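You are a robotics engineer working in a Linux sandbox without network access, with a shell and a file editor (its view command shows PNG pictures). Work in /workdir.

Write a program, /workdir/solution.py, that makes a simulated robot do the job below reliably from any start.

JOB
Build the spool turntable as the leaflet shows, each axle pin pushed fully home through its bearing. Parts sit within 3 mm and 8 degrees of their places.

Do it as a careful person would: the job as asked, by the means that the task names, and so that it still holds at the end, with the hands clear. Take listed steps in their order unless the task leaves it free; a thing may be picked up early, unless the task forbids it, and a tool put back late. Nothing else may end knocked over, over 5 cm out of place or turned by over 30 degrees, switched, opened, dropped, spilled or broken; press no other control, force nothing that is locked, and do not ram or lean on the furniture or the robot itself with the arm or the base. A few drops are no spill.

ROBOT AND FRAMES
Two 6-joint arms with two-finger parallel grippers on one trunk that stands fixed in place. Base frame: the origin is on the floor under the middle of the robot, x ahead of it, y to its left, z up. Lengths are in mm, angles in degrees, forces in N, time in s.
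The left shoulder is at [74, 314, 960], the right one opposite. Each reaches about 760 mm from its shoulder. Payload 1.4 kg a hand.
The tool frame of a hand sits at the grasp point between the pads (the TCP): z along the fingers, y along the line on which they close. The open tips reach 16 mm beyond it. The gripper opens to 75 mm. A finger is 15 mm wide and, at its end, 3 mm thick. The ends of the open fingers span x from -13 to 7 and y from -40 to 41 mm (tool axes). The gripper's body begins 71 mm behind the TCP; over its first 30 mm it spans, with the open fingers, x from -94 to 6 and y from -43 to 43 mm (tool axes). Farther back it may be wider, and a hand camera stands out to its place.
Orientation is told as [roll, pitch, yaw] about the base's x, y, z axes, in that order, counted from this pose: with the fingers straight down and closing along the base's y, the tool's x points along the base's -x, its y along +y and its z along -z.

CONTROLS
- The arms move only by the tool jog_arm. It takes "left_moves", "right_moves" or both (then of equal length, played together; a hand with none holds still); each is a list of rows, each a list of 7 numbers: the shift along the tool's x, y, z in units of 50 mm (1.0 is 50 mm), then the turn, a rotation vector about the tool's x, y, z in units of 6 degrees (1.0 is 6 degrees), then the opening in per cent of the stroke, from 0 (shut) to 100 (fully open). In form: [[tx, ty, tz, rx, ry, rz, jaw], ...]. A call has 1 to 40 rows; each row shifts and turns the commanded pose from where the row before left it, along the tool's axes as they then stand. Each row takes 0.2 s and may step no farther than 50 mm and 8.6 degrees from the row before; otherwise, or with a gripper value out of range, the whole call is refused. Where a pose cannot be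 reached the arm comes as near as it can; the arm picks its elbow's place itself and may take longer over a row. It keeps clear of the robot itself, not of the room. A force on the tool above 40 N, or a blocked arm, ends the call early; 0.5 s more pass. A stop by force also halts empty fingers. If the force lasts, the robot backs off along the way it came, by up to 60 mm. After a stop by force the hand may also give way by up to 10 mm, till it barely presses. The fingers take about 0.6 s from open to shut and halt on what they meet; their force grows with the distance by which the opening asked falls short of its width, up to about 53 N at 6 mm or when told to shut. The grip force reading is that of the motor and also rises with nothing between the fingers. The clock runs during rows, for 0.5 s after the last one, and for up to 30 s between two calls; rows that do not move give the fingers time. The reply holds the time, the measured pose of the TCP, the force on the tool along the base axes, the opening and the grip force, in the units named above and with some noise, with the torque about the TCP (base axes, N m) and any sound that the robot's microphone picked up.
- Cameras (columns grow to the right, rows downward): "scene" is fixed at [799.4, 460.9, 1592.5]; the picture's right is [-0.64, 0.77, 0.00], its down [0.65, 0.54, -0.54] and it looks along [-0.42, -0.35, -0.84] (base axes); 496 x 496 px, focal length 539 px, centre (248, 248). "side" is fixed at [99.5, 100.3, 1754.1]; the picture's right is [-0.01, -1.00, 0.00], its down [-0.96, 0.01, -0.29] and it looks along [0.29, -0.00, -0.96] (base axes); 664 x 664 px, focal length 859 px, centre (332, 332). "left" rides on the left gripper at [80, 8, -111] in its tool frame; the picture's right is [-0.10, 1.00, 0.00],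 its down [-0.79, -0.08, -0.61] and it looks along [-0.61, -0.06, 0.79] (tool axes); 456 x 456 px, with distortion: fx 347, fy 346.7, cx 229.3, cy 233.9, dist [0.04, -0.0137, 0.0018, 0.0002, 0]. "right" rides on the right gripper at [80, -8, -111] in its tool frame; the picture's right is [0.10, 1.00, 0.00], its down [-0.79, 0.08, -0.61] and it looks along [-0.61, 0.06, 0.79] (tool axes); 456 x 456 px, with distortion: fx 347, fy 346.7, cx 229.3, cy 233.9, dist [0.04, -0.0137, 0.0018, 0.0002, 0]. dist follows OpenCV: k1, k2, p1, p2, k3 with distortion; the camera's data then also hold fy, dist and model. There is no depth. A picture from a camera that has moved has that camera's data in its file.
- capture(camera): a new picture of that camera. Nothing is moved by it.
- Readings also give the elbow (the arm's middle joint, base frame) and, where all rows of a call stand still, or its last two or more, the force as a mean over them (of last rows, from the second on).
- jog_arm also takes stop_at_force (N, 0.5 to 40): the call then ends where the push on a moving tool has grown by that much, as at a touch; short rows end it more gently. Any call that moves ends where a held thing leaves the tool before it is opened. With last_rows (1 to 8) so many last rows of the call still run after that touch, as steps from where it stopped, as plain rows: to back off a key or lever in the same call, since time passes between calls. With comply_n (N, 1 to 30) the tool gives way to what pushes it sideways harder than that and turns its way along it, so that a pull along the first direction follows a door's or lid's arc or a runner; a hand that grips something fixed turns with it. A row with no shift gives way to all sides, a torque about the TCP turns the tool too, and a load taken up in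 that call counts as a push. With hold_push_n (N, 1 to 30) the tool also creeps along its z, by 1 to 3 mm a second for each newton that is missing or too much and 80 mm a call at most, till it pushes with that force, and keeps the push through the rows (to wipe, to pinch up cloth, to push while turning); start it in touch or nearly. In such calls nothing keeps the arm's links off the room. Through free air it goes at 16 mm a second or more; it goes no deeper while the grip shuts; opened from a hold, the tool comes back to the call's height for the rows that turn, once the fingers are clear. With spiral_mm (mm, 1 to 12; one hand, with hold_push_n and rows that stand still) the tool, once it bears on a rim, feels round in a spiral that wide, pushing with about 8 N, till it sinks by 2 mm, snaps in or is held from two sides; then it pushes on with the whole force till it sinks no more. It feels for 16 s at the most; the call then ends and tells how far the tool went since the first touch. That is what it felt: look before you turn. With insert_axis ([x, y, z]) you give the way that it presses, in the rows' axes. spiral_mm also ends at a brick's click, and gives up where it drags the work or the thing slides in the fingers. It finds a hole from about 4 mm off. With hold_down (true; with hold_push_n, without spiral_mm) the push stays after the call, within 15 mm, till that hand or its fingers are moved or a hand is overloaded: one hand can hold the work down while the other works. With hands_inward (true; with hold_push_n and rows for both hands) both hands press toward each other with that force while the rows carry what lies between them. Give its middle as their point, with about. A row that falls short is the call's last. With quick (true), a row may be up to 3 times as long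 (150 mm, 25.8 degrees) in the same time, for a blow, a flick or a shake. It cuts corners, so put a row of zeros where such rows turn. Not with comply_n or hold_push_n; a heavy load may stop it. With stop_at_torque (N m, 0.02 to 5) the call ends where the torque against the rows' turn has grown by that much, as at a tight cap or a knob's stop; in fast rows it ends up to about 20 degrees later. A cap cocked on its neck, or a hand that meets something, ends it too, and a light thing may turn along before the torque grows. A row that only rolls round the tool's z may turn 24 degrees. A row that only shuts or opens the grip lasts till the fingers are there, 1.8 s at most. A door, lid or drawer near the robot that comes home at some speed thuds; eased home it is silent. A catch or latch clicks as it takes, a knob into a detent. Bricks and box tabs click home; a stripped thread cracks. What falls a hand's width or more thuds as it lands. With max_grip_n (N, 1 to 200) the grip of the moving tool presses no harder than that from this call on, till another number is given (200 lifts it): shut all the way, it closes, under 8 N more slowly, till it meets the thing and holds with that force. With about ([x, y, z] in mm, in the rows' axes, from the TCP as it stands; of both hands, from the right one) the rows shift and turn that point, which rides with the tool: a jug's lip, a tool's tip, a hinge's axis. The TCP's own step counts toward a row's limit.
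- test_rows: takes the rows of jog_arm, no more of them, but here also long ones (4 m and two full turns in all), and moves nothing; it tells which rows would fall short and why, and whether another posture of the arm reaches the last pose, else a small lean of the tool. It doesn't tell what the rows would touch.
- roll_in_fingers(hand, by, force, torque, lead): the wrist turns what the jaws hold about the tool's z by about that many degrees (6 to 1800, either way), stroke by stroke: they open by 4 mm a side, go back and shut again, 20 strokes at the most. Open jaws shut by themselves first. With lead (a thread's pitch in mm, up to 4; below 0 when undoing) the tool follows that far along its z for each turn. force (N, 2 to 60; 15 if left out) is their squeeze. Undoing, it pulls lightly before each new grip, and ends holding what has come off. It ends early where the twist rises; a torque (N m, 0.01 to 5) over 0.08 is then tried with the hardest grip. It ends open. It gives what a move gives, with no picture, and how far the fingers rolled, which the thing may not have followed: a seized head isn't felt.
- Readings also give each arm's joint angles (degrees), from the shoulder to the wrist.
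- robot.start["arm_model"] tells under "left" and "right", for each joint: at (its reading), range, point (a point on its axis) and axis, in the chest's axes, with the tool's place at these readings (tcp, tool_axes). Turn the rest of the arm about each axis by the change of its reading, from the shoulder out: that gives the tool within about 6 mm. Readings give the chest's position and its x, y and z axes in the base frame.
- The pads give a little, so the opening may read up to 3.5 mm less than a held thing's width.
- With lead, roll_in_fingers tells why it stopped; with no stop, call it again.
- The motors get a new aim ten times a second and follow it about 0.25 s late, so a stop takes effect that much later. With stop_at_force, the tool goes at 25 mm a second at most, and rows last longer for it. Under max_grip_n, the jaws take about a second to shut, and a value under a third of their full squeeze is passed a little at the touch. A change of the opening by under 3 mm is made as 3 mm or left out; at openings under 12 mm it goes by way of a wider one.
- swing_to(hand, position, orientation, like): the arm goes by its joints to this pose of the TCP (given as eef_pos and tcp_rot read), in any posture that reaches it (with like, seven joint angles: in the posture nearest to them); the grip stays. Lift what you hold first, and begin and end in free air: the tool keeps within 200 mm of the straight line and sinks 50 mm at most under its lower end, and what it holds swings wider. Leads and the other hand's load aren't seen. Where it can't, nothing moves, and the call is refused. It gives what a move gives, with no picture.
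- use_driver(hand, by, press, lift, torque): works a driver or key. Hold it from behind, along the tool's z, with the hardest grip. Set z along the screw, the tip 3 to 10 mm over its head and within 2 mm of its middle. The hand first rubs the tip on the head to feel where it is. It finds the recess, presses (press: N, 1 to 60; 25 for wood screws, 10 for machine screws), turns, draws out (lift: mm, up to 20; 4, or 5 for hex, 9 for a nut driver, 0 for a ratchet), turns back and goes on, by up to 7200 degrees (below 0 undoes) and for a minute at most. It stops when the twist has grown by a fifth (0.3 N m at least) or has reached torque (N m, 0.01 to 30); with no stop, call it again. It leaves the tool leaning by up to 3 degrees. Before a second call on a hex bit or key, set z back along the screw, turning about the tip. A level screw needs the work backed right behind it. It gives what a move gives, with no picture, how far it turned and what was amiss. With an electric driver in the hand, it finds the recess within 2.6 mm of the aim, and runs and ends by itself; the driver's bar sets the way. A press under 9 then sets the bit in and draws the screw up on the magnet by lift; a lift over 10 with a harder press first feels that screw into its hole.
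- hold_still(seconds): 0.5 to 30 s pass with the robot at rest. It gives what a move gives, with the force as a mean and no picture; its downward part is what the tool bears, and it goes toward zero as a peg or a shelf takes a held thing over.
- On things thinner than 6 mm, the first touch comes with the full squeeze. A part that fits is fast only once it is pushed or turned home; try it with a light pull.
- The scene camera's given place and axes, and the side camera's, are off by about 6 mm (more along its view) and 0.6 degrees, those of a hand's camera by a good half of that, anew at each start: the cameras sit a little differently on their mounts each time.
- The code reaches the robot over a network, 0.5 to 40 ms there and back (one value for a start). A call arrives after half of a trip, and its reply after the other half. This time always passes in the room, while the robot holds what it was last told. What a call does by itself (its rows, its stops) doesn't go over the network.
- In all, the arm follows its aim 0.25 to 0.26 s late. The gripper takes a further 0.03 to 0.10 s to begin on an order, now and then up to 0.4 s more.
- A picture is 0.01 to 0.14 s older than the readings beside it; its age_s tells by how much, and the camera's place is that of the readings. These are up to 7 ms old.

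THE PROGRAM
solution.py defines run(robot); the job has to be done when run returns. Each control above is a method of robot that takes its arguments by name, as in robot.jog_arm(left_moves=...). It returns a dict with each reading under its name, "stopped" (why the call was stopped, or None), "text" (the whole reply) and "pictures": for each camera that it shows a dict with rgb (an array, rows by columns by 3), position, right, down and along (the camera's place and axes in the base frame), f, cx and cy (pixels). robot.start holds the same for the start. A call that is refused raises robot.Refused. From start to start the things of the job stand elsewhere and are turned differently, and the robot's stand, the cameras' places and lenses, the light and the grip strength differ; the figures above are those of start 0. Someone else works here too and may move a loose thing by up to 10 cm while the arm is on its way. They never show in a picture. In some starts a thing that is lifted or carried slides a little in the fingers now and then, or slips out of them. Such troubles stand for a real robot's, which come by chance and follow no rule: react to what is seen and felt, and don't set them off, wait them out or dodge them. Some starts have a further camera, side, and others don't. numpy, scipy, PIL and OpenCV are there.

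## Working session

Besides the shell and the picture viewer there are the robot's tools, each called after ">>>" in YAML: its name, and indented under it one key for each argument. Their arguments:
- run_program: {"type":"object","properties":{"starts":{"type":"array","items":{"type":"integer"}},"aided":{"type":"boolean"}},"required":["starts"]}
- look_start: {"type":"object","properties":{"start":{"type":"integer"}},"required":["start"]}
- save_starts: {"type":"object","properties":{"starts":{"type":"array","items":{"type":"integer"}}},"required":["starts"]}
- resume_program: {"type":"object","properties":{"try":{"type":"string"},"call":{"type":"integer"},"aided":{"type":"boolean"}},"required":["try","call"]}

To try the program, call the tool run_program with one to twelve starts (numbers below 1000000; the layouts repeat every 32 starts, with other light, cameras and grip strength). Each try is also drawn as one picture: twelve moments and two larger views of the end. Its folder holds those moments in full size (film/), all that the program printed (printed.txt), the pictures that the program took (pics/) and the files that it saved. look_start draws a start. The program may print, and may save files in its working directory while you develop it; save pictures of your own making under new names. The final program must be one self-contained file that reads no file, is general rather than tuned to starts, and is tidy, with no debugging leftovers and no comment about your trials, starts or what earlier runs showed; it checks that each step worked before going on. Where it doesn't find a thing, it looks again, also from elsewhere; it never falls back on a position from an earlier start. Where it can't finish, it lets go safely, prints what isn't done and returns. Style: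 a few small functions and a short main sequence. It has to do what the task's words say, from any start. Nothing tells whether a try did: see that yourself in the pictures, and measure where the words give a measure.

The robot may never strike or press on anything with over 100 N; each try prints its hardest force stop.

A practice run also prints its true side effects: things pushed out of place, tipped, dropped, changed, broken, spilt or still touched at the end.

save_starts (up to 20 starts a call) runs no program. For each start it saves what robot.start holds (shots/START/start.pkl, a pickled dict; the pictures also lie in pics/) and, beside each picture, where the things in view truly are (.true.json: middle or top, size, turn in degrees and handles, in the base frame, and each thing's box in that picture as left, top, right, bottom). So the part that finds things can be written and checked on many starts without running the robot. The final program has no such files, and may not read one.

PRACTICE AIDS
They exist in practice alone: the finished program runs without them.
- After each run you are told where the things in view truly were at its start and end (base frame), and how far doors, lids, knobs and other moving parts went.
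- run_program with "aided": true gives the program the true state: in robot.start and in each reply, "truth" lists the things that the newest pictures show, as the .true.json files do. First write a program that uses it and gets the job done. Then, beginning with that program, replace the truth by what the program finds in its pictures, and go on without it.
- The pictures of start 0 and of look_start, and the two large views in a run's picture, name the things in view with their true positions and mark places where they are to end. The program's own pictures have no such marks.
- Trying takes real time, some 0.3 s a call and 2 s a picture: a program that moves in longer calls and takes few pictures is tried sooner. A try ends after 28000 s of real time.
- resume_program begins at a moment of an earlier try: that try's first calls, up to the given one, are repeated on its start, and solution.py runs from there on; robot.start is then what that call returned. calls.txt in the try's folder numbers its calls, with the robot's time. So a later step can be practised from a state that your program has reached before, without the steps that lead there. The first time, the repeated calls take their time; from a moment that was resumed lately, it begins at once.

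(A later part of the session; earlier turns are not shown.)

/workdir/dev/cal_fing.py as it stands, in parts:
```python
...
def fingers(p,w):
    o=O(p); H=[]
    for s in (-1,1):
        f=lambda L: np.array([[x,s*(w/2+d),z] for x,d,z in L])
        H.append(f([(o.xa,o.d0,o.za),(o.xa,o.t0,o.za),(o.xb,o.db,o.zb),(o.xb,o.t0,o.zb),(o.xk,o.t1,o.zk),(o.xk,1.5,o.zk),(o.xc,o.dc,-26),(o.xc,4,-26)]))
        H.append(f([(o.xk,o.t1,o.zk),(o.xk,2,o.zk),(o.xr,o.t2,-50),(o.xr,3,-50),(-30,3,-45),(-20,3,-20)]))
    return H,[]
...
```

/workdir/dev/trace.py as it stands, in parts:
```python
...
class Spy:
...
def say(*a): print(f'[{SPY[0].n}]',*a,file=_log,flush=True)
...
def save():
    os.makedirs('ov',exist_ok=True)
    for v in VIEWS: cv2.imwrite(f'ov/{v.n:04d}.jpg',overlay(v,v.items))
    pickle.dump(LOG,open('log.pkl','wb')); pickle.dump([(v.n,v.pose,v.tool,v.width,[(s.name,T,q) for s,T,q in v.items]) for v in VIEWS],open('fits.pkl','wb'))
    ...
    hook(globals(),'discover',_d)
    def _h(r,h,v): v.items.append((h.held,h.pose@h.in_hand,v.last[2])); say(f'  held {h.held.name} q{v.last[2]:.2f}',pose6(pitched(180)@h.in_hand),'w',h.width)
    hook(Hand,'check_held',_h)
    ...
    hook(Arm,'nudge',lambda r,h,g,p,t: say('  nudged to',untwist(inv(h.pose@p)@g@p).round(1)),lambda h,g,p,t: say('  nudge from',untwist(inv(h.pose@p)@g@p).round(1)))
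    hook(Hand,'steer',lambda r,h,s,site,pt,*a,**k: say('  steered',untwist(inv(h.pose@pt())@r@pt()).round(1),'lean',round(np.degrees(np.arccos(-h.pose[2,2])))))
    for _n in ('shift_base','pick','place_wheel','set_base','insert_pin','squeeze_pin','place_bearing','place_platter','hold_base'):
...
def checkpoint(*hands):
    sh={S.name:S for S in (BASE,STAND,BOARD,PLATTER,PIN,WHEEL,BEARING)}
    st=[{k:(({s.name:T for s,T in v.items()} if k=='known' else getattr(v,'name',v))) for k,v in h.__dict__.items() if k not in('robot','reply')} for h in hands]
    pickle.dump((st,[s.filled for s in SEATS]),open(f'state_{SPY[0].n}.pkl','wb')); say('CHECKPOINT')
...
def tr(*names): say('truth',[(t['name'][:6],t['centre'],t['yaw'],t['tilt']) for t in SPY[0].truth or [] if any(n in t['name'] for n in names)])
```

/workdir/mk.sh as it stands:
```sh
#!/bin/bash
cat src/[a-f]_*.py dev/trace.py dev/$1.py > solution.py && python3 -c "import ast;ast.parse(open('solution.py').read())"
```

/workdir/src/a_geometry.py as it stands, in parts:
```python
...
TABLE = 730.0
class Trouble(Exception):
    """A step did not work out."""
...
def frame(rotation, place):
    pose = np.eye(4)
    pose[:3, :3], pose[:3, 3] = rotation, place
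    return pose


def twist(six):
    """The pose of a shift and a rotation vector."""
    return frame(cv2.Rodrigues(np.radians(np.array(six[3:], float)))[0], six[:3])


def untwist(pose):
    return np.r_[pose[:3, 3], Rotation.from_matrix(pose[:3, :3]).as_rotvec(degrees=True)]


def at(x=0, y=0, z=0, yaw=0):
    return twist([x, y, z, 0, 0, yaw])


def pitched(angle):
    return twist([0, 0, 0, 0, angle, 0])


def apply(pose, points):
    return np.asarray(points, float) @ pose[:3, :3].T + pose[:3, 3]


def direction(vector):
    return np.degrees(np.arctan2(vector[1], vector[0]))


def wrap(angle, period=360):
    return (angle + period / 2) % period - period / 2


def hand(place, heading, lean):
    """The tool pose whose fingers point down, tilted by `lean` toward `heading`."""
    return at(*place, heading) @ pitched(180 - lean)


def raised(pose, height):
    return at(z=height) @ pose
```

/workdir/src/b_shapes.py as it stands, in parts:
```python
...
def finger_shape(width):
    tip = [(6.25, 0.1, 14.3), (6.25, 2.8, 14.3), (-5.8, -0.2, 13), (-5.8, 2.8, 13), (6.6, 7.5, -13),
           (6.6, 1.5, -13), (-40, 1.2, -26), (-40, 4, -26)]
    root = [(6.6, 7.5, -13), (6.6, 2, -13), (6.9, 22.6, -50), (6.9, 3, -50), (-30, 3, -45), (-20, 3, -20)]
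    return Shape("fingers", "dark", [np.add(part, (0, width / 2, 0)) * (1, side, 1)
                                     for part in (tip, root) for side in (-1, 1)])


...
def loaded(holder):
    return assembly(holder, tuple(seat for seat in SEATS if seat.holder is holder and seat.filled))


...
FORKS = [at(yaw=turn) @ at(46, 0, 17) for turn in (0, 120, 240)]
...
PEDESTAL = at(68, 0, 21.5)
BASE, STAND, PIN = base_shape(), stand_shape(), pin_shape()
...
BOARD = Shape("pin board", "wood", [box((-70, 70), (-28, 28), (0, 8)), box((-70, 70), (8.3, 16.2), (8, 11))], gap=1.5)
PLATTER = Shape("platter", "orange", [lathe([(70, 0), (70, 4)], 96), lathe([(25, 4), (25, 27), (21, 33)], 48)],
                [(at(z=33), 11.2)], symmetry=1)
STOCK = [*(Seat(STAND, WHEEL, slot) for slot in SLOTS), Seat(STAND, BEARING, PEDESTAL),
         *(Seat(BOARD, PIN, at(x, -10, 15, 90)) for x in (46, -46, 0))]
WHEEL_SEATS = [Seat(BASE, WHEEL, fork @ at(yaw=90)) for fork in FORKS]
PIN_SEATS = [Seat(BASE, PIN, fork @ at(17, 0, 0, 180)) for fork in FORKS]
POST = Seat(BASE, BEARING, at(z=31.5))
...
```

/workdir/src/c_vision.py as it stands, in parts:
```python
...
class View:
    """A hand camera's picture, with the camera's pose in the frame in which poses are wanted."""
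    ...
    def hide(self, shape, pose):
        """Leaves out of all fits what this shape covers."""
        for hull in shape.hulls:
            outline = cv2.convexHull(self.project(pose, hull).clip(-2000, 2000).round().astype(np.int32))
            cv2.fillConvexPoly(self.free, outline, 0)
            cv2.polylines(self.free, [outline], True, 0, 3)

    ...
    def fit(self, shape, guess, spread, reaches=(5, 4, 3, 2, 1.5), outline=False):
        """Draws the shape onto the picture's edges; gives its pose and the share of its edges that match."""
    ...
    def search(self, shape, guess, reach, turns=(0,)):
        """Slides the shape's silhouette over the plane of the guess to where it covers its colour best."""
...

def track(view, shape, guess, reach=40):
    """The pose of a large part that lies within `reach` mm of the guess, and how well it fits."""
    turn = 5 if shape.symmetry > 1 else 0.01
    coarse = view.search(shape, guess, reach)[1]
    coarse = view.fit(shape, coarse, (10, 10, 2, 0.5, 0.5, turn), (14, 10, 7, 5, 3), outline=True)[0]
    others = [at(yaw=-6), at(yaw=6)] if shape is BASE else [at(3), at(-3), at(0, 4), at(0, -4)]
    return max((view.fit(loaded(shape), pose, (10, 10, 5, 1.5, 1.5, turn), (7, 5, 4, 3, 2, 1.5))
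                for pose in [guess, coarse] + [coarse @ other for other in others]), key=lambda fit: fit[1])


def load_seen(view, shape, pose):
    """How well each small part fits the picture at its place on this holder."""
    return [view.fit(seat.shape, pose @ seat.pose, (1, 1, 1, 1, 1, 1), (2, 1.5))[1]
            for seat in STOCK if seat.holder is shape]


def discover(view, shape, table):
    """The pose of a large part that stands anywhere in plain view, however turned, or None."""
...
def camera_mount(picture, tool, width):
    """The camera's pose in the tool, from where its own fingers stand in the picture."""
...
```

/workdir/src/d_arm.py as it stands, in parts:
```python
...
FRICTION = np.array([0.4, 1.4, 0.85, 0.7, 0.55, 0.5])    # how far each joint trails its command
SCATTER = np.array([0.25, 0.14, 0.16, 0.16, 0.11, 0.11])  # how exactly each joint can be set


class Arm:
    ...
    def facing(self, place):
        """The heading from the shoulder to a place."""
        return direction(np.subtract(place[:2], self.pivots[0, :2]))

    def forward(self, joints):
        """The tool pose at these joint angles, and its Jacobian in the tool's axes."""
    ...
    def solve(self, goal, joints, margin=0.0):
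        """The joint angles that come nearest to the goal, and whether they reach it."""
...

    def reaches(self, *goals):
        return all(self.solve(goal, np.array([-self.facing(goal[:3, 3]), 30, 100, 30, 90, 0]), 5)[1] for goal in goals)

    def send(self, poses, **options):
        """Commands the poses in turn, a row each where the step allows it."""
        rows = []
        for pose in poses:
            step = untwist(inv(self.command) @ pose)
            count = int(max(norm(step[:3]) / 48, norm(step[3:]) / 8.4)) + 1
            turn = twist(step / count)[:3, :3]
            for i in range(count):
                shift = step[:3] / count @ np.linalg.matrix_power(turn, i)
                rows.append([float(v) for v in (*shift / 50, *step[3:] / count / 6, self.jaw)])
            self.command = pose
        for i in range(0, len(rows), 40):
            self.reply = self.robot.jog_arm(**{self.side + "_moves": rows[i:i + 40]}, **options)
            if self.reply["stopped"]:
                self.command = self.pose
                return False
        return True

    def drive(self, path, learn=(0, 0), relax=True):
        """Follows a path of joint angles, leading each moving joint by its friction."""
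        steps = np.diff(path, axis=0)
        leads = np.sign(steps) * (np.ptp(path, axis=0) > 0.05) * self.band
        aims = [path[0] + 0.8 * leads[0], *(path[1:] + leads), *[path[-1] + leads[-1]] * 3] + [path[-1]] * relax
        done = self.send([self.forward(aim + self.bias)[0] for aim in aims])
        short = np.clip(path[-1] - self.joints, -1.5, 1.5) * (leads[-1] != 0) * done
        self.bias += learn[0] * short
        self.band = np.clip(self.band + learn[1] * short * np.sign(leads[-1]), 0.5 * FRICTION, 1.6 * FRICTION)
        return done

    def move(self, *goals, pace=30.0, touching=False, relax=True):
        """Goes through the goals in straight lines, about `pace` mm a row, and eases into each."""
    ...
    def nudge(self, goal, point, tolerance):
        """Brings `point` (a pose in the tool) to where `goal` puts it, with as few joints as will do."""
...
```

```bash
cd /workdir; python3 - <<'E'
p='src/d_arm.py'; s=open(p).read()
a=s.index("    def reaches("); b=s.index("    def send(")
s=s[:a]+'''    def ease(self, *goals):
        """How well the arm reaches all these poses: 0 not at all, 1 with the elbow well bent."""
        bend = STEADY_ELBOW
        for goal in goals:
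            joints, reached = self.solve(goal, np.array([-self.facing(goal[:3, 3]), 30, 100, 30, 90, 0]), 5)
            if not reached:
                return 0
            bend = min(bend, joints[2])
        return bend / STEADY_ELBOW

'''+s[b:]
s=s.replace('''SCATTER = np.array([0.25, 0.14, 0.16, 0.16, 0.11, 0.11])  # how exactly each joint can be set
''','''SCATTER = np.array([0.25, 0.14, 0.16, 0.16, 0.11, 0.11])  # how exactly each joint can be set
STEADY_ELBOW = 52                                         # a straighter arm is slow to come to rest
''')
s=s.replace('''        aims = [path[0] + 0.8 * leads[0], *(path[1:] + leads), *[path[-1] + leads[-1]] * 3] + [path[-1]] * relax
        done = self.send([self.forward(aim + self.bias)[0] for aim in aims])
        short = np.clip(path[-1] - self.joints, -1.5, 1.5) * (leads[-1] != 0) * done
        self.bias += learn[0] * short
''','''        aims = [path[0] + 0.8 * leads[0], *(path[1:] + leads), *[path[-1] + leads[-1]] * 3] + [path[-1]] * relax
        aims += aims[-1:] * (8 if path[:, 2].min() < STEADY_ELBOW - 8 else 0)
        done = self.send([self.forward(aim + self.bias)[0] for aim in aims])
        short = np.clip(path[-1] - self.joints, -1.5, 1.5) * (leads[-1] != 0) * done
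        self.bias = np.clip(self.bias + learn[0] * short, -2, 2)
''')
open(p,'w').write(s)

p='src/c_vision.py'; s=open(p).read()
a=s.index("def track("); b=s.index("def load_seen(")
s=s[:a]+'''def track(view, shape, guess, reach=40):
    """The pose of a large part that lies within `reach` mm of the guess, and how well it fits."""
    turn = 5 if shape.symmetry > 1 else 0.01
    rough = view.search(shape, guess, reach)[1]
    level, loose = (view.fit(shape, rough, (10, 10, rise, tilt, tilt, turn), (14, 10, 7, 5, 3), outline=True)[0]
                    for rise, tilt in ((2, 0.5), (15, 3)))
    others = [at(yaw=-6), at(yaw=6)] if shape is BASE else [at(3), at(-3), at(0, 4), at(0, -4)]
    return max((view.fit(loaded(shape), pose, (10, 10, 5, 1.5, 1.5, turn), (7, 5, 4, 3, 2, 1.5))
                for pose in [guess, level, loose] + [level @ other for other in others]), key=lambda fit: fit[1])


'''+s[b:]
open(p,'w').write(s)
E
cat > src/e_hands.py <<'E'
# ---------------------------------------------------------------- seeing hands

TIP = np.array([4, 0, 14.5])    # the end of the fingers, in the tool's axes
LIFT = 60                       # how far over its work a hand travels
LEANS = (15, 20, 25, 30, 35, 40, 44)
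PARKS = {"left": ((270, 380, 960), 0, 5), "right": ((270, -380, 960), 0, 5)}
VANTAGES = {"left": [((320, 220, 1000), 0, 10), ((350, 40, 1000), -20, 15), ((440, 180, 980), 0, 18),
                     ((250, 200, 1000), -10, 0), ((400, 330, 990), 0, 12), ((430, -40, 980), -20, 30)],
            "right": [((340, -190, 1000), 8, 10), ((390, -60, 990), 15, 18), ((270, -150, 1000), 10, 0),
                      ((420, -300, 990), 0, 14), ((300, -40, 1000), 25, 8)]}


def pinch(ahead, up, lean, heading=0):
    """The tool pose that has the ends of the fingers so far ahead of the origin and above it."""
    return at(yaw=heading) @ hand((ahead, 0, up), 0, lean) @ at(*-TIP)


class Hand(Arm):
    """An arm with its camera. Its readings are off by some degrees, so it keeps its own map of the parts."""

    def __init__(self, robot, side):
        super().__init__(robot, side)
        self.mount, self.known, self.held, self.taken = None, {}, None, None
        self.focus = np.eye(4)     # the pose in the tool that is steered: the held part, or the thing to be gripped
        self.bridge = np.eye(4)    # from the other hand's map to this one's

    def look(self):
        picture = self.robot.capture(camera=self.side)["pictures"][self.side]
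        if self.mount is None:
            self.mount = camera_mount(picture, self.pose, self.width)
        view = View(picture, self.pose @ self.mount)
        view.free[365:] = 0
        view.hide(finger_shape(round(self.width)), self.pose)
        if self.held:
            self.check_held(view)
        return view

    def check_held(self, view):
        """Follows the held part as it sits, or slides, between the fingers."""
        pose, quality = view.fit(self.held, self.pose @ self.taken, (1, 0.01, 1, 0.01, 3, 0.01))
        self.focus = inv(self.pose) @ pose
        view.hide(self.held, pose)

    def locate(self, shape, view=None):
        """Finds in a new picture a large part that is about where it was last seen."""
        view = view or self.look()
        pose, quality = track(view, shape, self.known[shape])
        if quality < 0.42:
            del self.known[shape]
            raise Trouble(f"the {shape.name} is not where it was")
        self.known[shape] = pose
        return view

    def survey(self, *shapes):
        """Looks over the table, from one place after another, till these large parts are known."""
        for vantage in VANTAGES[self.side] * 2:
            missing = [shape for shape in shapes if shape not in self.known]
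            if not missing:
                return
            self.travel(hand(*vantage))
            view = self.look()
            middle = view.pose[:3, :3] @ (0, -0.3, 1)
            table = at(*view.pose[:3, 3] + middle * (TABLE - view.pose[2, 3]) / middle[2])
            found = {shape: discover(view, shape, table) for shape in missing}
            self.known.update({shape: pose for shape, pose in found.items() if pose is not None})
        raise Trouble(f"the {missing[0].name} is not to be seen")

    def link(self, other):
        """Ties the two maps together at the base, which both hands have just seen."""
        turn = direction((inv(self.known[BASE]) @ other.known[BASE])[:3, 0])
        self.bridge = self.known[BASE] @ at(yaw=120 * round(turn / 120)) @ inv(other.known[BASE])
        other.bridge = inv(self.bridge)

    def adopt(self, other, shape):
        self.known[shape] = self.bridge @ other.known[shape]

    def rise(self):
        if self.pose[2, 3] < TABLE + 85:
            self.move(raised(self.pose, LIFT), pace=15)

    def travel(self, goal):
        self.rise()
        self.move(goal, pace=25 if self.held else 40)

    def park(self):
        self.travel(hand(*PARKS[self.side]))

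    def choose(self, options, tools):
        """The first of the options whose tool poses the arm reaches best, also from above."""
        best = 0, None
        for option in options:
            ease = self.ease(*(raised(tool, height) for tool in tools(option) for height in (LIFT, 0)))
            best = max(best, (ease, option), key=lambda pair: pair[0])
            if ease == 1:
                break
        if not best[0]:
            raise Trouble(f"the {self.side} hand cannot reach its work")
        return best[1]

    def goal(self, shape, site):
        """The tool pose that puts the focus at a site of a large part."""
        return self.known[shape] @ site @ inv(self.focus)

    def miss(self, shape, site):
        """Where the focus stands in the axes of that site."""
        return untwist(inv(self.known[shape] @ site) @ self.pose @ self.focus)

    def come_over(self, shape, site):
        """Travels to above a site of a large part, and looks at the part from there."""
        for _ in range(3):
            goal = self.goal(shape, site)
            self.travel(raised(goal, LIFT))
            view = self.locate(shape)
            if norm((self.goal(shape, site) - goal)[:3, 3]) < 30:
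                return view
        raise Trouble(f"the {shape.name} does not stay in its place")

    def steer(self, shape, site, tolerance, above=8):
        """Moves till the picture shows the focus at the site, within a tolerance in the site's axes."""
        self.move(raised(self.goal(shape, site), above), pace=12)
        self.locate(shape)
        first = self.known[shape]
        for patience in (1, 1, 1, 1, 1.3, 1.6, 2):
            miss = self.miss(shape, site)
            if (abs(miss) < patience * np.array(tolerance)).all():
                return
            if norm(miss[:3]) > 25 or norm((self.known[shape] - first)[:3, 3]) > 8:
                break
            if norm(miss[:3]) > 4:
                self.move(self.goal(shape, site), pace=4)
            self.nudge(self.goal(shape, site), self.focus, 0.75 * np.array(tolerance))
            self.locate(shape)
        raise Trouble(f"the {self.side} hand did not get into line with the {shape.name}")

    def approach(self, shape, site, grips, opening, tolerance):
        """Brings the open fingers to a site, in the first of the grips that suits the arm."""
        self.focus = inv(self.choose(grips, lambda grip: [self.known[shape] @ site @ grip]))
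        self.grip(opening)
        self.come_over(shape, site)
        self.steer(shape, site, tolerance)

    def clamp(self, size, force=200):
        """Shuts the fingers on something of this size."""
        if not size[0] < self.grip(0, force) < size[1]:
            self.grip(min(75, size[1] + 15))
            raise Trouble(f"the {self.side} hand missed its grip")

    def hold(self, part, pose):
        """Notes that the part, seen at this pose, now sits squarely between the fingers."""
        seen = inv(self.pose) @ pose
        square = at(seen[0, 3], 0, seen[2, 3]) @ pitched(np.degrees(np.arctan2(seen[0, 2], seen[2, 2])))
        self.held = part
        self.focus = self.taken = square @ at(yaw=180 * (seen[:3, 0] @ square[:3, 0] < 0))

    def let_go(self, opening):
        self.grip(opening)
        self.held = None


E
cat > src/f_steps.py <<'E'
# ---------------------------------------------------------------- steps

def facing_site(arm, shape, site=np.eye(4)):
    """A site of a large part, turned so that its x points away from the arm's shoulder."""
    pose = arm.known[shape] @ site
    return site @ at(yaw=arm.facing(pose[:3, 3]) - direction(pose[:3, 0]))


def work_spot(left, right):
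    """A place for the base, near its own, that is free of the other parts and suits both arms."""
    base = left.known[BASE][:3, 3]
    left.adopt(right, PLATTER)
    others = np.vstack([apply(left.known[shape], shape.points) for shape in (STAND, BOARD, PLATTER)])
    front = min(others[:, 0].min(), base[0] - BASE.radius) + BASE.radius

    def cost(spot):
        room = norm(others[:, :2] - spot[:2], axis=1).min()
        far_left = norm(spot[:2] - left.pivots[0, :2])
        far_right = norm(apply(right.bridge, spot)[:2] - right.pivots[0, :2])
        return (0.2 * norm(spot - base) + 10 * max(0, 105 - room) + 5 * max(0, front - spot[0])
                + max(0, far_left - 470) + max(0, far_right - 520) + max(0, 400 - far_left))

    return min((base + (x, y, 0) for x, y in product(range(-160, 161, 10), repeat=2)), key=cost)


def shift_base(arm, shift, turn):
    """Lifts the base a little by its cone, and sets it down shifted and turned."""
    site = facing_site(arm, BASE) @ at(yaw=-turn / 2)
    grips = [pinch(-4, 23, lean, aside) for lean in LEANS[:5] for aside in (0, -15, 15)]
    ends = arm.known[BASE] @ site, at(*shift) @ arm.known[BASE] @ at(yaw=turn) @ site
    arm.approach(BASE, site, [arm.choose(grips, lambda grip: [end @ grip for end in ends])], 34, (2, 2, 2, 2, 2, 5))
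    arm.clamp((4, 20), 25)
    start, in_hand = arm.known[BASE], inv(arm.pose) @ arm.known[BASE]
    way = [at(*np.multiply(shift, share)) @ start @ at(0, 0, height, turn * share) @ inv(in_hand)
           for share, height in ((0, 14), (0.33, 14), (0.67, 14), (1, 14), (1, 1))]
    arm.move(*way, pace=14)
    arm.grip(34)
    arm.known[BASE] = arm.pose @ in_hand
    arm.rise()
    arm.locate(BASE)


def fork_turn(left, fork, spot):
    """The turn of the base that makes this fork face the left shoulder."""
    return wrap(left.facing(spot) + 180 - direction((left.known[BASE] @ fork)[:3, 0]))


def set_base(left, right):
    spot = work_spot(left, right)
    shift, turn = spot - left.known[BASE][:3, 3], wrap(fork_turn(left, FORKS[0], spot), 120)
    if norm(shift) < 15 and abs(turn) < 12:
        return
    if norm(left.known[BASE][:2, 3] - left.pivots[0, :2]) < 590:
        shift_base(left, shift, turn)
    else:
        left.park()
        right.adopt(left, BASE)
        shift_base(right, shift, turn)
        right.park()
        left.adopt(right, BASE)


def pick(arm, seat, site, grips, size):
    """Takes a small part from its seat; `size` is its width between the fingers."""
    arm.approach(seat.holder, site, grips, size + 18, (1.5, 1.5, 1.5, 1.5, 2.5, 2))
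    arm.clamp((size - 4, size + 1.5))
    arm.hold(seat.part, arm.known[seat.holder] @ site)
    seat.filled = False
    arm.rise()


def seated(view, base, seat):
    pose, quality = view.fit(seat.shape, base @ seat.pose, (1.5, 1.5, 1.5, 2, 2, 2), (4, 3, 2, 1.5))
    view.items.append((seat.shape, pose, quality))
    say('  seated', seat.part.name, round(quality, 2), untwist(inv(base @ seat.pose) @ pose).round(1))


def place_wheel(left, seat):
    """Lowers the held bearing into the fork till the fingers are just over its walls, and lets it go."""
    sites = [seat.pose @ hand((0, 0, 0), heading, lean) @ frame(left.focus[:3, :3], 0)
             for lean in LEANS for heading in (0, 180)]
    site = left.choose(sites, lambda site: [left.goal(BASE, site)])
    left.come_over(BASE, raised(site, 22))
    left.steer(BASE, raised(site, 22), (1.7, 0.6, 2.2, 1.5, 3, 1.5), above=6)
    height = 10.5 - apply(site @ inv(left.focus), TIP)[2] + site[2, 3]
    left.move(left.goal(BASE, raised(site, height)), pace=2.5, touching=True)
    left.locate(BASE)
    say('  wheel at', left.miss(BASE, raised(site, height)).round(1), 'height', height)
    left.let_go(22)
    left.rise()
    seat.filled = True
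    seated(left.locate(BASE), left.known[BASE], seat)


def hold_base(right, left, fork, mode=0):
    """Presses the base onto the table with shut fingers, across from this fork."""
    right.adopt(left, BASE)
    site = fork @ at(-46 - 42, 0, -2)
    grips = [pitched(-20) @ pinch(0, 0, lean, heading) for lean in LEANS for heading in (-90, -105, -75)]
    right.approach(BASE, site, grips, 0, (3, 3, 3, 5, 5, 8))
    right.link(left)
    goal = right.goal(BASE, site)
    right.move(raised(goal, -8 - mode), pace=3, touching=True, relax=False)
    say('pressed', (right.pose - goal)[:3, 3], right.reply['right_wrist_force'])


def insert_pin(left, seat, depth):
    left.come_over(BASE, seat.pose @ at(-30))
    left.move(left.goal(BASE, seat.pose @ at(-30, 0, 8)), pace=12)
    left.locate(BASE)
    left.steer(BASE, seat.pose @ at(-24), (1.5, 0.7, 0.7, 3, 1.5, 1.5), above=0)
    for d in depth:
        site = seat.pose @ at(d - 21)
        left.move(left.goal(BASE, site), pace=2.5, touching=True)
        say('push', d, 'miss', left.miss(BASE, site), left.reply['left_wrist_force'])
        left.locate(BASE)
        say('  pin from home', left.miss(BASE, seat.pose))
    left.let_go(26)
    left.rise()


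def pin_gap(left, seat):
    view = left.locate(BASE)
    home = left.known[BASE] @ seat.pose
    fits = [view.fit(seat.shape, home @ at(-gap), (2, 0.5, 0.5, 10, 1, 1), (3, 2, 1.5)) for gap in range(0, 20, 2)]
    pose, quality = max(fits, key=lambda fit: fit[1])
    view.items.append((seat.shape, pose, quality))
    say('pin', round(quality, 2), untwist(inv(home) @ pose))
    return -(inv(home) @ pose)[0, 3]


def squeeze_pin(left, seat):
    gap = pin_gap(left, seat)
    grips = [pinch(-4, -2, lean, heading) for lean in LEANS for heading in (90, -90)]
    left.approach(BASE, seat.pose @ at(10.5 - gap / 2), grips, 35 + gap + 14, (2, 1.2, 1.2, 2, 2, 2))
    left.grip(0)
    left.grip(0)
    pin_gap(left, seat)
    left.grip(50)
    seat.filled = True
    pin_gap(left, seat)
    left.rise()
    pin_gap(left, seat)


def place_bearing(left):
    sites = [facing_site(left, BASE, POST.pose) @ at(yaw=aside) for aside in (0, -20, 20)]
    site = left.choose(sites, lambda site: [left.goal(BASE, site)])
    left.come_over(BASE, raised(site, 12))
    left.steer(BASE, raised(site, 12), (0.6, 0.6, 1.5, 1.5, 1.5, 8), above=6)
    tr('skate','teal')
    for z in (0,-4):
        left.move(left.goal(BASE, raised(site, z)), pace=2.5, touching=True)
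        left.locate(BASE)
        say('  bearing at', left.miss(BASE, site).round(1), left.reply['left_wrist_force'])
        tr('skate','teal')
    left.let_go(36)
    left.rise()
    POST.filled = True
    seated(left.locate(BASE), left.known[BASE], POST)


def platter_miss(left):
    """Where the platter stands from its seat, as the left hand sees it: a shift and a tilt."""
    view = left.locate(PLATTER)
    view.hide(PLATTER, left.known[PLATTER])
    left.locate(BASE, view)
    platter, seat = left.known[PLATTER], left.known[BASE] @ at(z=28)
    miss = np.r_[(platter - seat)[:3, 3], np.degrees(np.cross(seat[:3, 2], platter[:3, 2]))]
    say('  platter miss', miss.round(1)); tr('teal', 'platter')
    return miss


def place_platter(left, right):
    left.park()
    right.adopt(left, BASE)
    site = facing_site(right, PLATTER)
    ends = right.known[PLATTER] @ site, right.known[BASE] @ facing_site(right, BASE, at(z=28))
    grip = right.choose([pinch(-4, 14, lean) for lean in LEANS], lambda grip: [end @ grip for end in ends])
    right.approach(PLATTER, site, [grip], 75, (2, 2, 2, 1.5, 1.5, 8))
    right.clamp((44, 52))
    right.hold(PLATTER, right.known[PLATTER] @ site)
    site = facing_site(right, BASE, at(z=28))
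    right.travel(raised(right.goal(BASE, site), 45))
    watch = facing_site(left, BASE)
    views = [at(yaw=aside) @ hand((-125, 0, 95), 0, lean) for lean in (40, 35) for aside in (0, -15, -30, -45)]
    left.grip(0, 10)
    left.travel(left.known[BASE] @ watch @ left.choose(views, lambda tool: [left.known[BASE] @ watch @ tool]))
    right.known[PLATTER] = right.pose @ right.focus
    left.adopt(right, PLATTER)
    for height in (22, 13, 13, 13, 0, -4):
        miss = platter_miss(left) - np.r_[left.known[BASE][:3, 2] * height, 0, 0, 0]
        here = right.pose @ right.focus
        goal = frame(twist(-miss)[:3, :3] @ here[:3, :3], here[:3, 3] - miss[:3]) @ inv(right.focus)
        if norm(miss[:3]) > 4 or height < 5:
            right.move(goal, pace=3, touching=height < 5)
        if height > 5:
            right.nudge(goal, right.focus, np.array([0.5, 0.5, 1.2, 0.8, 0.8, 8]))
        say('  right F', right.reply['right_wrist_force'])
        left.known[PLATTER] = at(*(right.pose @ right.focus - here)[:3, 3]) @ left.known[PLATTER]
    platter_miss(left)
    right.let_go(75)
    right.rise()
    right.park()
    platter_miss(left)
    left.park()


E
cat > dev/m1.py <<'E'
def run(robot):
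    robot=Spy(robot)
    try:
        left,right=Hand(robot,'left'),Hand(robot,'right')
        left.park(); right.survey(PLATTER,BASE); right.park(); left.survey(BASE,STAND,BOARD); right.link(left)
        set_base(left,right)
        order=sorted(range(3),key=lambda k:abs(fork_turn(left,FORKS[k],left.known[BASE][:3,3])))
        for i,k in enumerate(order):
            pick(left,STOCK[i],STOCK[i].pose,[pinch(-4,2,lean,heading) for lean in LEANS for heading in (0,180)],7)
            place_wheel(left,WHEEL_SEATS[k])
        for i,k in enumerate(order):
            checkpoint(left,right)
            if i: shift_base(left,(0,0,0),fork_turn(left,FORKS[k],left.known[BASE][:3,3]))
            pick(left,STOCK[4+i],STOCK[4+i].pose,[pinch(-2,-0.5,lean) for lean in (30,35,39)],14)
            hold_base(right,left,FORKS[k],[8,8,14][i])
            insert_pin(left,PIN_SEATS[k],[(8,15),(15,),(15,21,28)][i])
            p=right.pose; right.rise(); say('right rose',(right.pose-p)[:3,3],right.bias); right.park()
            squeeze_pin(left,PIN_SEATS[k])
            tr('pin','teal')
        checkpoint(left,right)
        pick(left,STOCK[3],facing_site(left,STAND,PEDESTAL),[pinch(-2,-4.5,lean) for lean in LEANS],22)
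        place_bearing(left)
        checkpoint(left,right)
        place_platter(left,right)
    finally: save()
E
python3 - <<'E'
p='/workdir/dev/trace.py'; s=open(p).read()
s=s.replace("lambda r,h,s,site,pt,*a,**k: say('  steered',untwist(inv(h.pose@pt())@r@pt()).round(1),'lean',round(np.degrees(np.arccos(-h.pose[2,2]))))","lambda r,h,s,site,*a,**k: say('  steered',h.miss(s,site).round(1),'lean',round(np.degrees(np.arccos(-h.pose[2,2]))),'j3',round(h.joints[2]))")
s=s.replace("h.in_hand","h.focus")
open(p,'w').write(s)
E
./mk.sh m1; grep -n "reaches(" src/*.py
```

```text
(no output)
```

>>> run_program:
  starts: [0,4]
  aided: true

```text
start 0: the program ran to its end; ended at 705 s after 353 calls; force stops 0; side effects: none; picture: runs/017_start0/film.png
truly, at the start (base frame, mm): teal turntable base middle [433.0, 41.0, 748.0], turned 139.0 degrees; skate bearing middle [495.0, 321.0, 750.0], turned -142.0 degrees; yellow axle pin middle [364.0, 288.0, 745.0], turned -74.0 degrees; skate bearing middle [498.0, 275.0, 750.0], turned -143.0 degrees; yellow axle pin middle [377.0, 243.0, 745.0], turned -74.0 degrees; skate bearing middle [501.0, 229.0, 750.0], turned -143.0 degrees; yellow axle pin middle [389.0, 199.0, 745.0], turned -74.0 degrees; skate bearing middle [503.0, 186.0, 751.0], turned -87.0 degrees; orange spool platter middle [535.0, -220.0, 746.0], turned 80.0 degrees; pin board middle [376.0, 243.0, 736.0], turned -74.0 degrees; red scrap tray middle [510.0, 570.0, 741.0], turned -90.0 degrees; knurled collar middle [400.0, 750.0, 736.0], turned -90.0 degrees; blue silicone sock middle [470.0, 700.0, 744.0], turned -90.0 degrees; bearing stand middle [499.0, 253.0, 741.0], turned -87.0 degrees
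truly, at the end (base frame, mm): teal turntable base middle [409.0, 58.0, 748.0], turned 54.0 degrees; skate bearing middle [372.0, 85.0, 747.0], turned -135.0 degrees; yellow axle pin middle [403.0, 5.0, 746.0], turned -7.0 degrees; skate bearing middle [404.0, 12.0, 746.0], turned 173.0 degrees; yellow axle pin middle [366.0, 89.0, 747.0], turned -126.0 degrees; skate bearing middle [451.0, 77.0, 746.0], turned 114.0 degrees; yellow axle pin middle [458.0, 79.0, 746.0], turned 112.0 degrees; skate bearing middle [409.0, 58.0, 761.0], turned -108.0 degrees; orange spool platter middle [409.0, 58.0, 774.0], turned 117.0 degrees; pin board middle [376.0, 243.0, 736.0], turned -74.0 degrees; bearing stand middle [498.0, 254.0, 741.0], turned -87.0 degrees; red scrap tray middle [510.0, 570.0, 741.0], turned -90.0 degrees

start 4: the program ran to its end; ended at 796 s after 396 calls; force stops 0; side effects: none; picture: runs/017_start4/film.png
truly, at the start (base frame, mm): teal turntable base middle [488.0, -52.0, 748.0], turned 88.0 degrees; skate bearing middle [613.0, 248.0, 750.0], turned -149.0 degrees; yellow axle pin middle [521.0, 260.0, 745.0], turned -110.0 degrees; skate bearing middle [610.0, 202.0, 750.0], turned -150.0 degrees; yellow axle pin middle [505.0, 217.0, 745.0], turned -110.0 degrees; skate bearing middle [607.0, 156.0, 750.0], turned -150.0 degrees; yellow axle pin middle [489.0, 173.0, 745.0], turned -110.0 degrees; skate bearing middle [605.0, 112.0, 751.0], turned -93.0 degrees; orange spool platter middle [495.0, -223.0, 746.0], turned 99.0 degrees; knurled collar middle [450.0, 700.0, 736.0], turned -90.0 degrees; blue silicone sock middle [520.0, 650.0, 744.0], turned -90.0 degrees; red scrap tray middle [560.0, 520.0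, 741.0], turned -90.0 degrees; orange cooling duct middle [610.0, 660.0, 748.0], turned -90.0 degrees; pin board middle [505.0, 217.0, 736.0], turned -110.0 degrees
truly, at the end (base frame, mm): teal turntable base middle [473.0, 5.0, 748.0], turned 177.0 degrees; skate bearing middle [434.0, 31.0, 746.0], turned 57.0 degrees; yellow axle pin middle [520.0, 29.0, 746.0], turned 115.0 degrees; skate bearing middle [514.0, 26.0, 746.0], turned 117.0 degrees; yellow axle pin middle [429.0, 34.0, 747.0], turned -123.0 degrees; skate bearing middle [471.0, -41.0, 746.0], turned 177.0 degrees; yellow axle pin middle [470.0, -48.0, 747.0], turned -3.0 degrees; skate bearing middle [473.0, 5.0, 762.0], turned -111.0 degrees; orange spool platter middle [473.0, 9.0, 779.0], turned 129.0 degrees; pin board middle [505.0, 217.0, 736.0], turned -110.0 degrees; red scrap tray middle [560.0, 520.0, 741.0], turned -90.0 degrees; blue silicone sock middle [520.0, 650.0, 744.0], turned -90.0 degrees; knurled collar middle [450.0, 700.0, 736.0], turned -90.0 degrees; bearing stand middle [608.0, 182.0, 741.0], turned -93.0 degrees
```

```bash
cd /workdir; sed -n '/hold_base/,$p' runs/017_start0/trace.txt | grep -v "nudge\|track\|held" | cut -c1-230
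```

```text
[97] == hold_base ['right', 'left', '', '']
[98]   grip right 0 -> 0.0 37.4
[105]   steered [ 1.4 -1.6 -1.1 -0.  -0.1 -0.2] lean 27 j3 65
[106] pressed [ 1.68  1.23 -9.66] [0.3, 0.3, 2.0]
[106] == insert_pin ['left', '', '']
[123]   steered [-0.8 -0.6  0.5 -0.3 -0.1  0.5] lean 33 j3 138
[124] push 8 miss [-0.05 -0.18 -0.29  0.12  0.16 -0.15] [0.2, -0.1, -0.3]
[125]   pin from home [-13.14  -0.05   0.1    0.13   0.67  -0.27]
[126] push 15 miss [ 0.18 -0.68 -0.06 -0.03 -0.12  0.13] [0.5, 0.3, -1.2]
[127]   pin from home [-5.45 -0.45 -0.15 -0.11 -0.04  0.17]
[128]   grip left 26 -> 26.1 0.1
[130] right rose [-0.3  1.3 62.8] [-0.01 -0.29 -0.27 -0.08 -0.32 -0.04]
[131] == squeeze_pin ['left', '']
[132] pin 0.78 [-8.52 -0.3   0.18 -3.46 -0.28  0.19]
[133]   grip left 57.51752568179069 -> 58.1 0.2
[139]   steered [ 0.4  0.1 -0.8 -0.1 -0.2 -0.2] lean 15 j3 104
[140]   grip left 0 -> 34.3 53.0
[141]   grip left 0 -> 34.3 52.9
[142] pin 0.72 [-0.03  0.03  0.05 -0.5  -0.15  0.07]
[143]   grip left 50 -> 50.3 0.2
[144] pin 0.68 [-0.04  0.12  0.11 -5.8  -0.2   0.1 ]
[146] pin 0.67 [-0.17  0.09  0.03 -9.47 -0.2   0.19]
[146] truth [('teal t', [417.0, 46.0, 748.0], 176.0, 0), ('yellow', [364.0, 288.0, 745.0], -74.0, 90), ('yellow', [377.0, 243.0, 745.0], -74.0, 90), ('yellow', [373.0, 75.0, 747.0], -125.0, 92), ('pin bo', [376.0, 243.0, 736.0], -
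[146] CHECKPOINT
[146] == shift_base ['left', '', np.float64(119.0)]
[147]   grip left 34 -> 34.3 0.2
[153]   steered [-0.6 -0.2 -0.3 -0.  -0.   0.3] lean 16 j3 91
[154]   grip left 0 -> 13.3 22.4
[157]   grip left 34 -> 34.3 0.0
[159] == pick ['left', '', '', '', '']
[160]   grip left 32 -> 31.2 0.0
[166]   steered [ 0.5 -0.  -0.9  0.1 -0.1  0.2] lean 32 j3 151
[167]   grip left 0 -> 13.3 53.2
[168] == hold_base ['right', 'left', '', '']
[169]   grip right 0 -> 0.0 36.9
[175]   steered [ 0.1 -1.4  0.8 -0.1  0.1  0.2] lean 31 j3 66
[176] pressed [ 0.01 -0.54 -9.37] [-1.0, 0.5, 2.8]
[176] == insert_pin ['left', '', '']
[184]   steered [ 1.1  0.2 -0.5 -0.1  0.1  0. ] lean 33 j3 139
[185] push 15 miss [-0.81 -0.06 -0.2   0.02  0.37 -0.08] [1.2, -0.9, 0.3]
[186]   pin from home [-6.93 -0.26  0.24  0.02 -0.72 -0.33]
[187]   grip left 26 -> 26.1 0.0
[189] right rose [-2.6 -0.2 54.6] [ 0.02 -0.55  0.19 -0.2  -0.25 -0.14]
[191] == squeeze_pin ['left', '']
[192] pin 0.75 [-10.66  -0.21   0.19  -1.13  -0.33   0.03]
[193]   grip left 59.65644306348099 -> 60.1 0.1
[200]   steered [ 0.4 -0.5  0.8 -0.1  0.  -0.1] lean 15 j3 106
[201]   grip left 0 -> 34.3 52.8
[202]   grip left 0 -> 34.3 53.0
[203] pin 0.76 [-0.05  0.04  0.05  0.36 -0.23  0.08]
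[204]   grip left 50 -> 50.3 0.1
[205] pin 0.71 [-0.19  0.05 -0.07 -1.25 -0.27  0.26]
[207] pin 0.69 [-0.27 -0.15 -0.16 -5.33 -0.25  0.26]
[207] truth [('teal t', [412.0, 50.0, 748.0], -65.0, 0), ('yellow', [369.0, 80.0, 747.0], -125.0, 92), ('yellow', [377.0, 243.0, 745.0], -74.0, 90), ('yellow', [407.0, -3.0, 747.0], -7.0, 92), ('pin bo', [376.0, 243.0, 736.0], -74
[207] CHECKPOINT
[207] == shift_base ['left', '', np.float64(120.0)]
[208]   grip left 34 -> 34.3 0.0
[214]   steered [-0.   2.   1.1  0.6 -0.3  0.1] lean 16 j3 93
[215]   grip left 0 -> 12.5 24.8
[218]   grip left 34 -> 34.3 0.1
[220] == pick ['left', '', '', '', '']
[221]   grip left 32 -> 31.6 0.1
[227]   steered [ 0.3  0.  -1.   0.1  0.3  0.2] lean 31 j3 145
[228]   grip left 0 -> 12.9 52.4
[229] == hold_base ['right', 'left', '', '']
[230]   grip right 0 -> 0.0 37.5
[238]   steered [-0.3 -1.2  0.3 -0.   0.1  0.3] lean 31 j3 67
[239] pressed [ -1.11   0.3  -10.19] [-1.2, -1.9, 6.6]
[239] == insert_pin ['left', '', '']
[249]   steered [ 0.1 -0.7  0.4  0.2  0.1 -0.6] lean 32 j3 142
[250] push 15 miss [-1.33  0.6  -0.96 -0.01  0.39  0.34] [0.1, -0.2, 0.4]
[251]   pin from home [-7.22 -0.33 -0.47 -0.06  1.99  0.98]
[252] push 21 miss [-0.96  1.1  -0.7   0.17  0.38  0.25] [-0.7, -0.3, -0.1]
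[253]   pin from home [-1.21  0.26 -1.05  0.17  0.38 -0.02]
[254] push 28 miss [-6.96  0.49 -1.4   0.1   1.28  0.22] [-1.6, 1.5, 2.1]
[255]   pin from home [-0.21  0.22 -0.9   0.06  1.4  -0.01]
[256]   grip left 26 -> 26.1 0.1
[258] right rose [-2.3 -0.8 51.8] [ 0.07 -0.53  0.14 -0.18 -0.07  0.01]
[260] == squeeze_pin ['left', '']
[261] pin 0.84 [-3.05  0.6   0.11  0.19 -0.44 -0.6 ]
[262]   grip left 52.054771550871635 -> 51.9 0.0
[268]   steered [ 1.6  0.7 -0.   0.2 -0.1  0.2] lean 15 j3 108
[269]   grip left 0 -> 34.3 52.8
[270]   grip left 0 -> 34.3 53.0
[271] pin 0.61 [-0.05  0.05 -0.08  4.11 -0.21  0.  ]
[272]   grip left 50 -> 50.3 0.0
[273] pin 0.58 [-0.07 -0.09 -0.28 -6.72 -0.12  0.09]
[275] pin 0.78 [-0.46 -0.18 -0.19  7.42 -0.27  0.32]
[275] truth [('teal t', [410.0, 58.0, 748.0], 54.0, 0), ('yellow', [404.0, 5.0, 747.0], -7.0, 92), ('yellow', [367.0, 89.0, 747.0], -126.0, 93), ('yellow', [458.0, 79.0, 747.0], 113.0, 92), ('pin bo', [376.0, 243.0, 736.0], -74.0,
[275] CHECKPOINT
[275] == pick ['left', '', '', '', '']
[276]   grip left 40 -> 40.2 0.0
[282]   steered [-0.5 -0.6  0.2 -0.  -0.  -0.1] lean 16 j3 87
[283]   grip left 0 -> 20.3 53.2
[284] == place_bearing ['left']
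[303]   steered [-0.2 -0.4  1.4 -0.2  0.1  0.6] lean 18 j3 98
[303] truth [('teal t', [410.0, 58.0, 748.0], 54.0, 0), ('skate ', [373.0, 85.0, 747.0], -126.0, 90), ('skate ', [405.0, 12.0, 746.0], 174.0, 90), ('skate ', [452.0, 77.0, 746.0], 114.0, 90), ('skate ', [409.0, 58.0, 775.0], -108.
[305]   bearing at [ 0.4  0.   0.6 -0.  -0.2  0.1] [-0.8, -0.2, 0.3]
[305] truth [('teal t', [410.0, 58.0, 748.0], 54.0, 0), ('skate ', [373.0, 85.0, 747.0], -126.0, 90), ('skate ', [405.0, 12.0, 746.0], 174.0, 90), ('skate ', [452.0, 77.0, 746.0], 114.0, 90), ('skate ', [410.0, 58.0, 762.0], -108.
[307]   bearing at [ 0.2 -0.  -0.2 -0.  -0.4  0.1] [-2.0, 1.4, 1.8]
[307] truth [('teal t', [410.0, 58.0, 748.0], 54.0, 0), ('skate ', [373.0, 85.0, 747.0], -126.0, 90), ('skate ', [405.0, 12.0, 746.0], 174.0, 90), ('skate ', [452.0, 77.0, 746.0], 114.0, 90), ('skate ', [409.0, 58.0, 762.0], -108.
[308]   grip left 36 -> 36.3 0.0
[310]   seated flat bearing 0.94 [ 0.1 -0.1 -0.2 -0.3  0.   0. ]
[310] CHECKPOINT
[310] == place_platter ['left', 'right']
[312]   grip right 75 -> 74.9 0.1
[318]   steered [-0.   0.4 -1.2  0.1  0.1  0.2] lean 18 j3 82
[319]   grip right 0 -> 49.9 52.8
[322]   grip left 0 -> 0.0 40.9
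[324]   platter miss [ 1.9 -5.4 47.5 -1.  -1.2 -0. ]
[324] truth [('teal t', [410.0, 58.0, 748.0], 54.0, 0), ('orange', [411.0, 53.0, 821.0], 115.0, 1)]
[331]   right F [1.0, 1.0, -1.7]
[332]   platter miss [-1.1 -0.6 19.8  0.   0.2 -0. ]
[332] truth [('teal t', [410.0, 58.0, 748.0], 54.0, 0), ('orange', [408.0, 58.0, 794.0], 115.0, 1)]
[339]   right F [-0.3, 1.1, -0.9]
[340]   platter miss [-1.7  1.4 14.2  0.3  0.2  0. ]
[340] truth [('teal t', [410.0, 58.0, 748.0], 54.0, 0), ('orange', [408.0, 59.0, 788.0], 114.0, 1)]
[342]   right F [-0.3, -1.2, -1.1]
[343]   platter miss [-0.4  0.  14.1 -0.2 -0.3 -0. ]
[343] truth [('teal t', [410.0, 58.0, 748.0], 54.0, 0), ('orange', [409.0, 58.0, 788.0], 117.0, 0)]
[343]   right F [-0.3, -1.2, -1.1]
[344]   platter miss [-0.3 -0.  14.  -0.2 -0.3 -0. ]
[344] truth [('teal t', [410.0, 58.0, 748.0], 54.0, 0), ('orange', [409.0, 58.0, 788.0], 117.0, 0)]
[345]   right F [1.2, 1.1, -1.3]
[346]   platter miss [-0.9  0.4  2.3  0.   0.2 -0. ]
[346] truth [('teal t', [409.0, 58.0, 748.0], 54.0, 0), ('orange', [409.0, 58.0, 776.0], 117.0, 0)]
[347]   right F [0.3, 0.4, 1.9]
[348]   platter miss [-1.6  0.4  1.  -0.1  0.3 -0. ]
[348] truth [('teal t', [409.0, 58.0, 748.0], 54.0, 0), ('orange', [409.0, 58.0, 774.0], 117.0, 0)]
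[349]   grip right 75 -> 74.9 0.0
[352]   platter miss [-1.8  0.5  1.2 -0.4  0.  -0. ]
[352] truth [('teal t', [409.0, 58.0, 748.0], 54.0, 0), ('orange', [409.0, 58.0, 774.0], 117.0, 0)]
```

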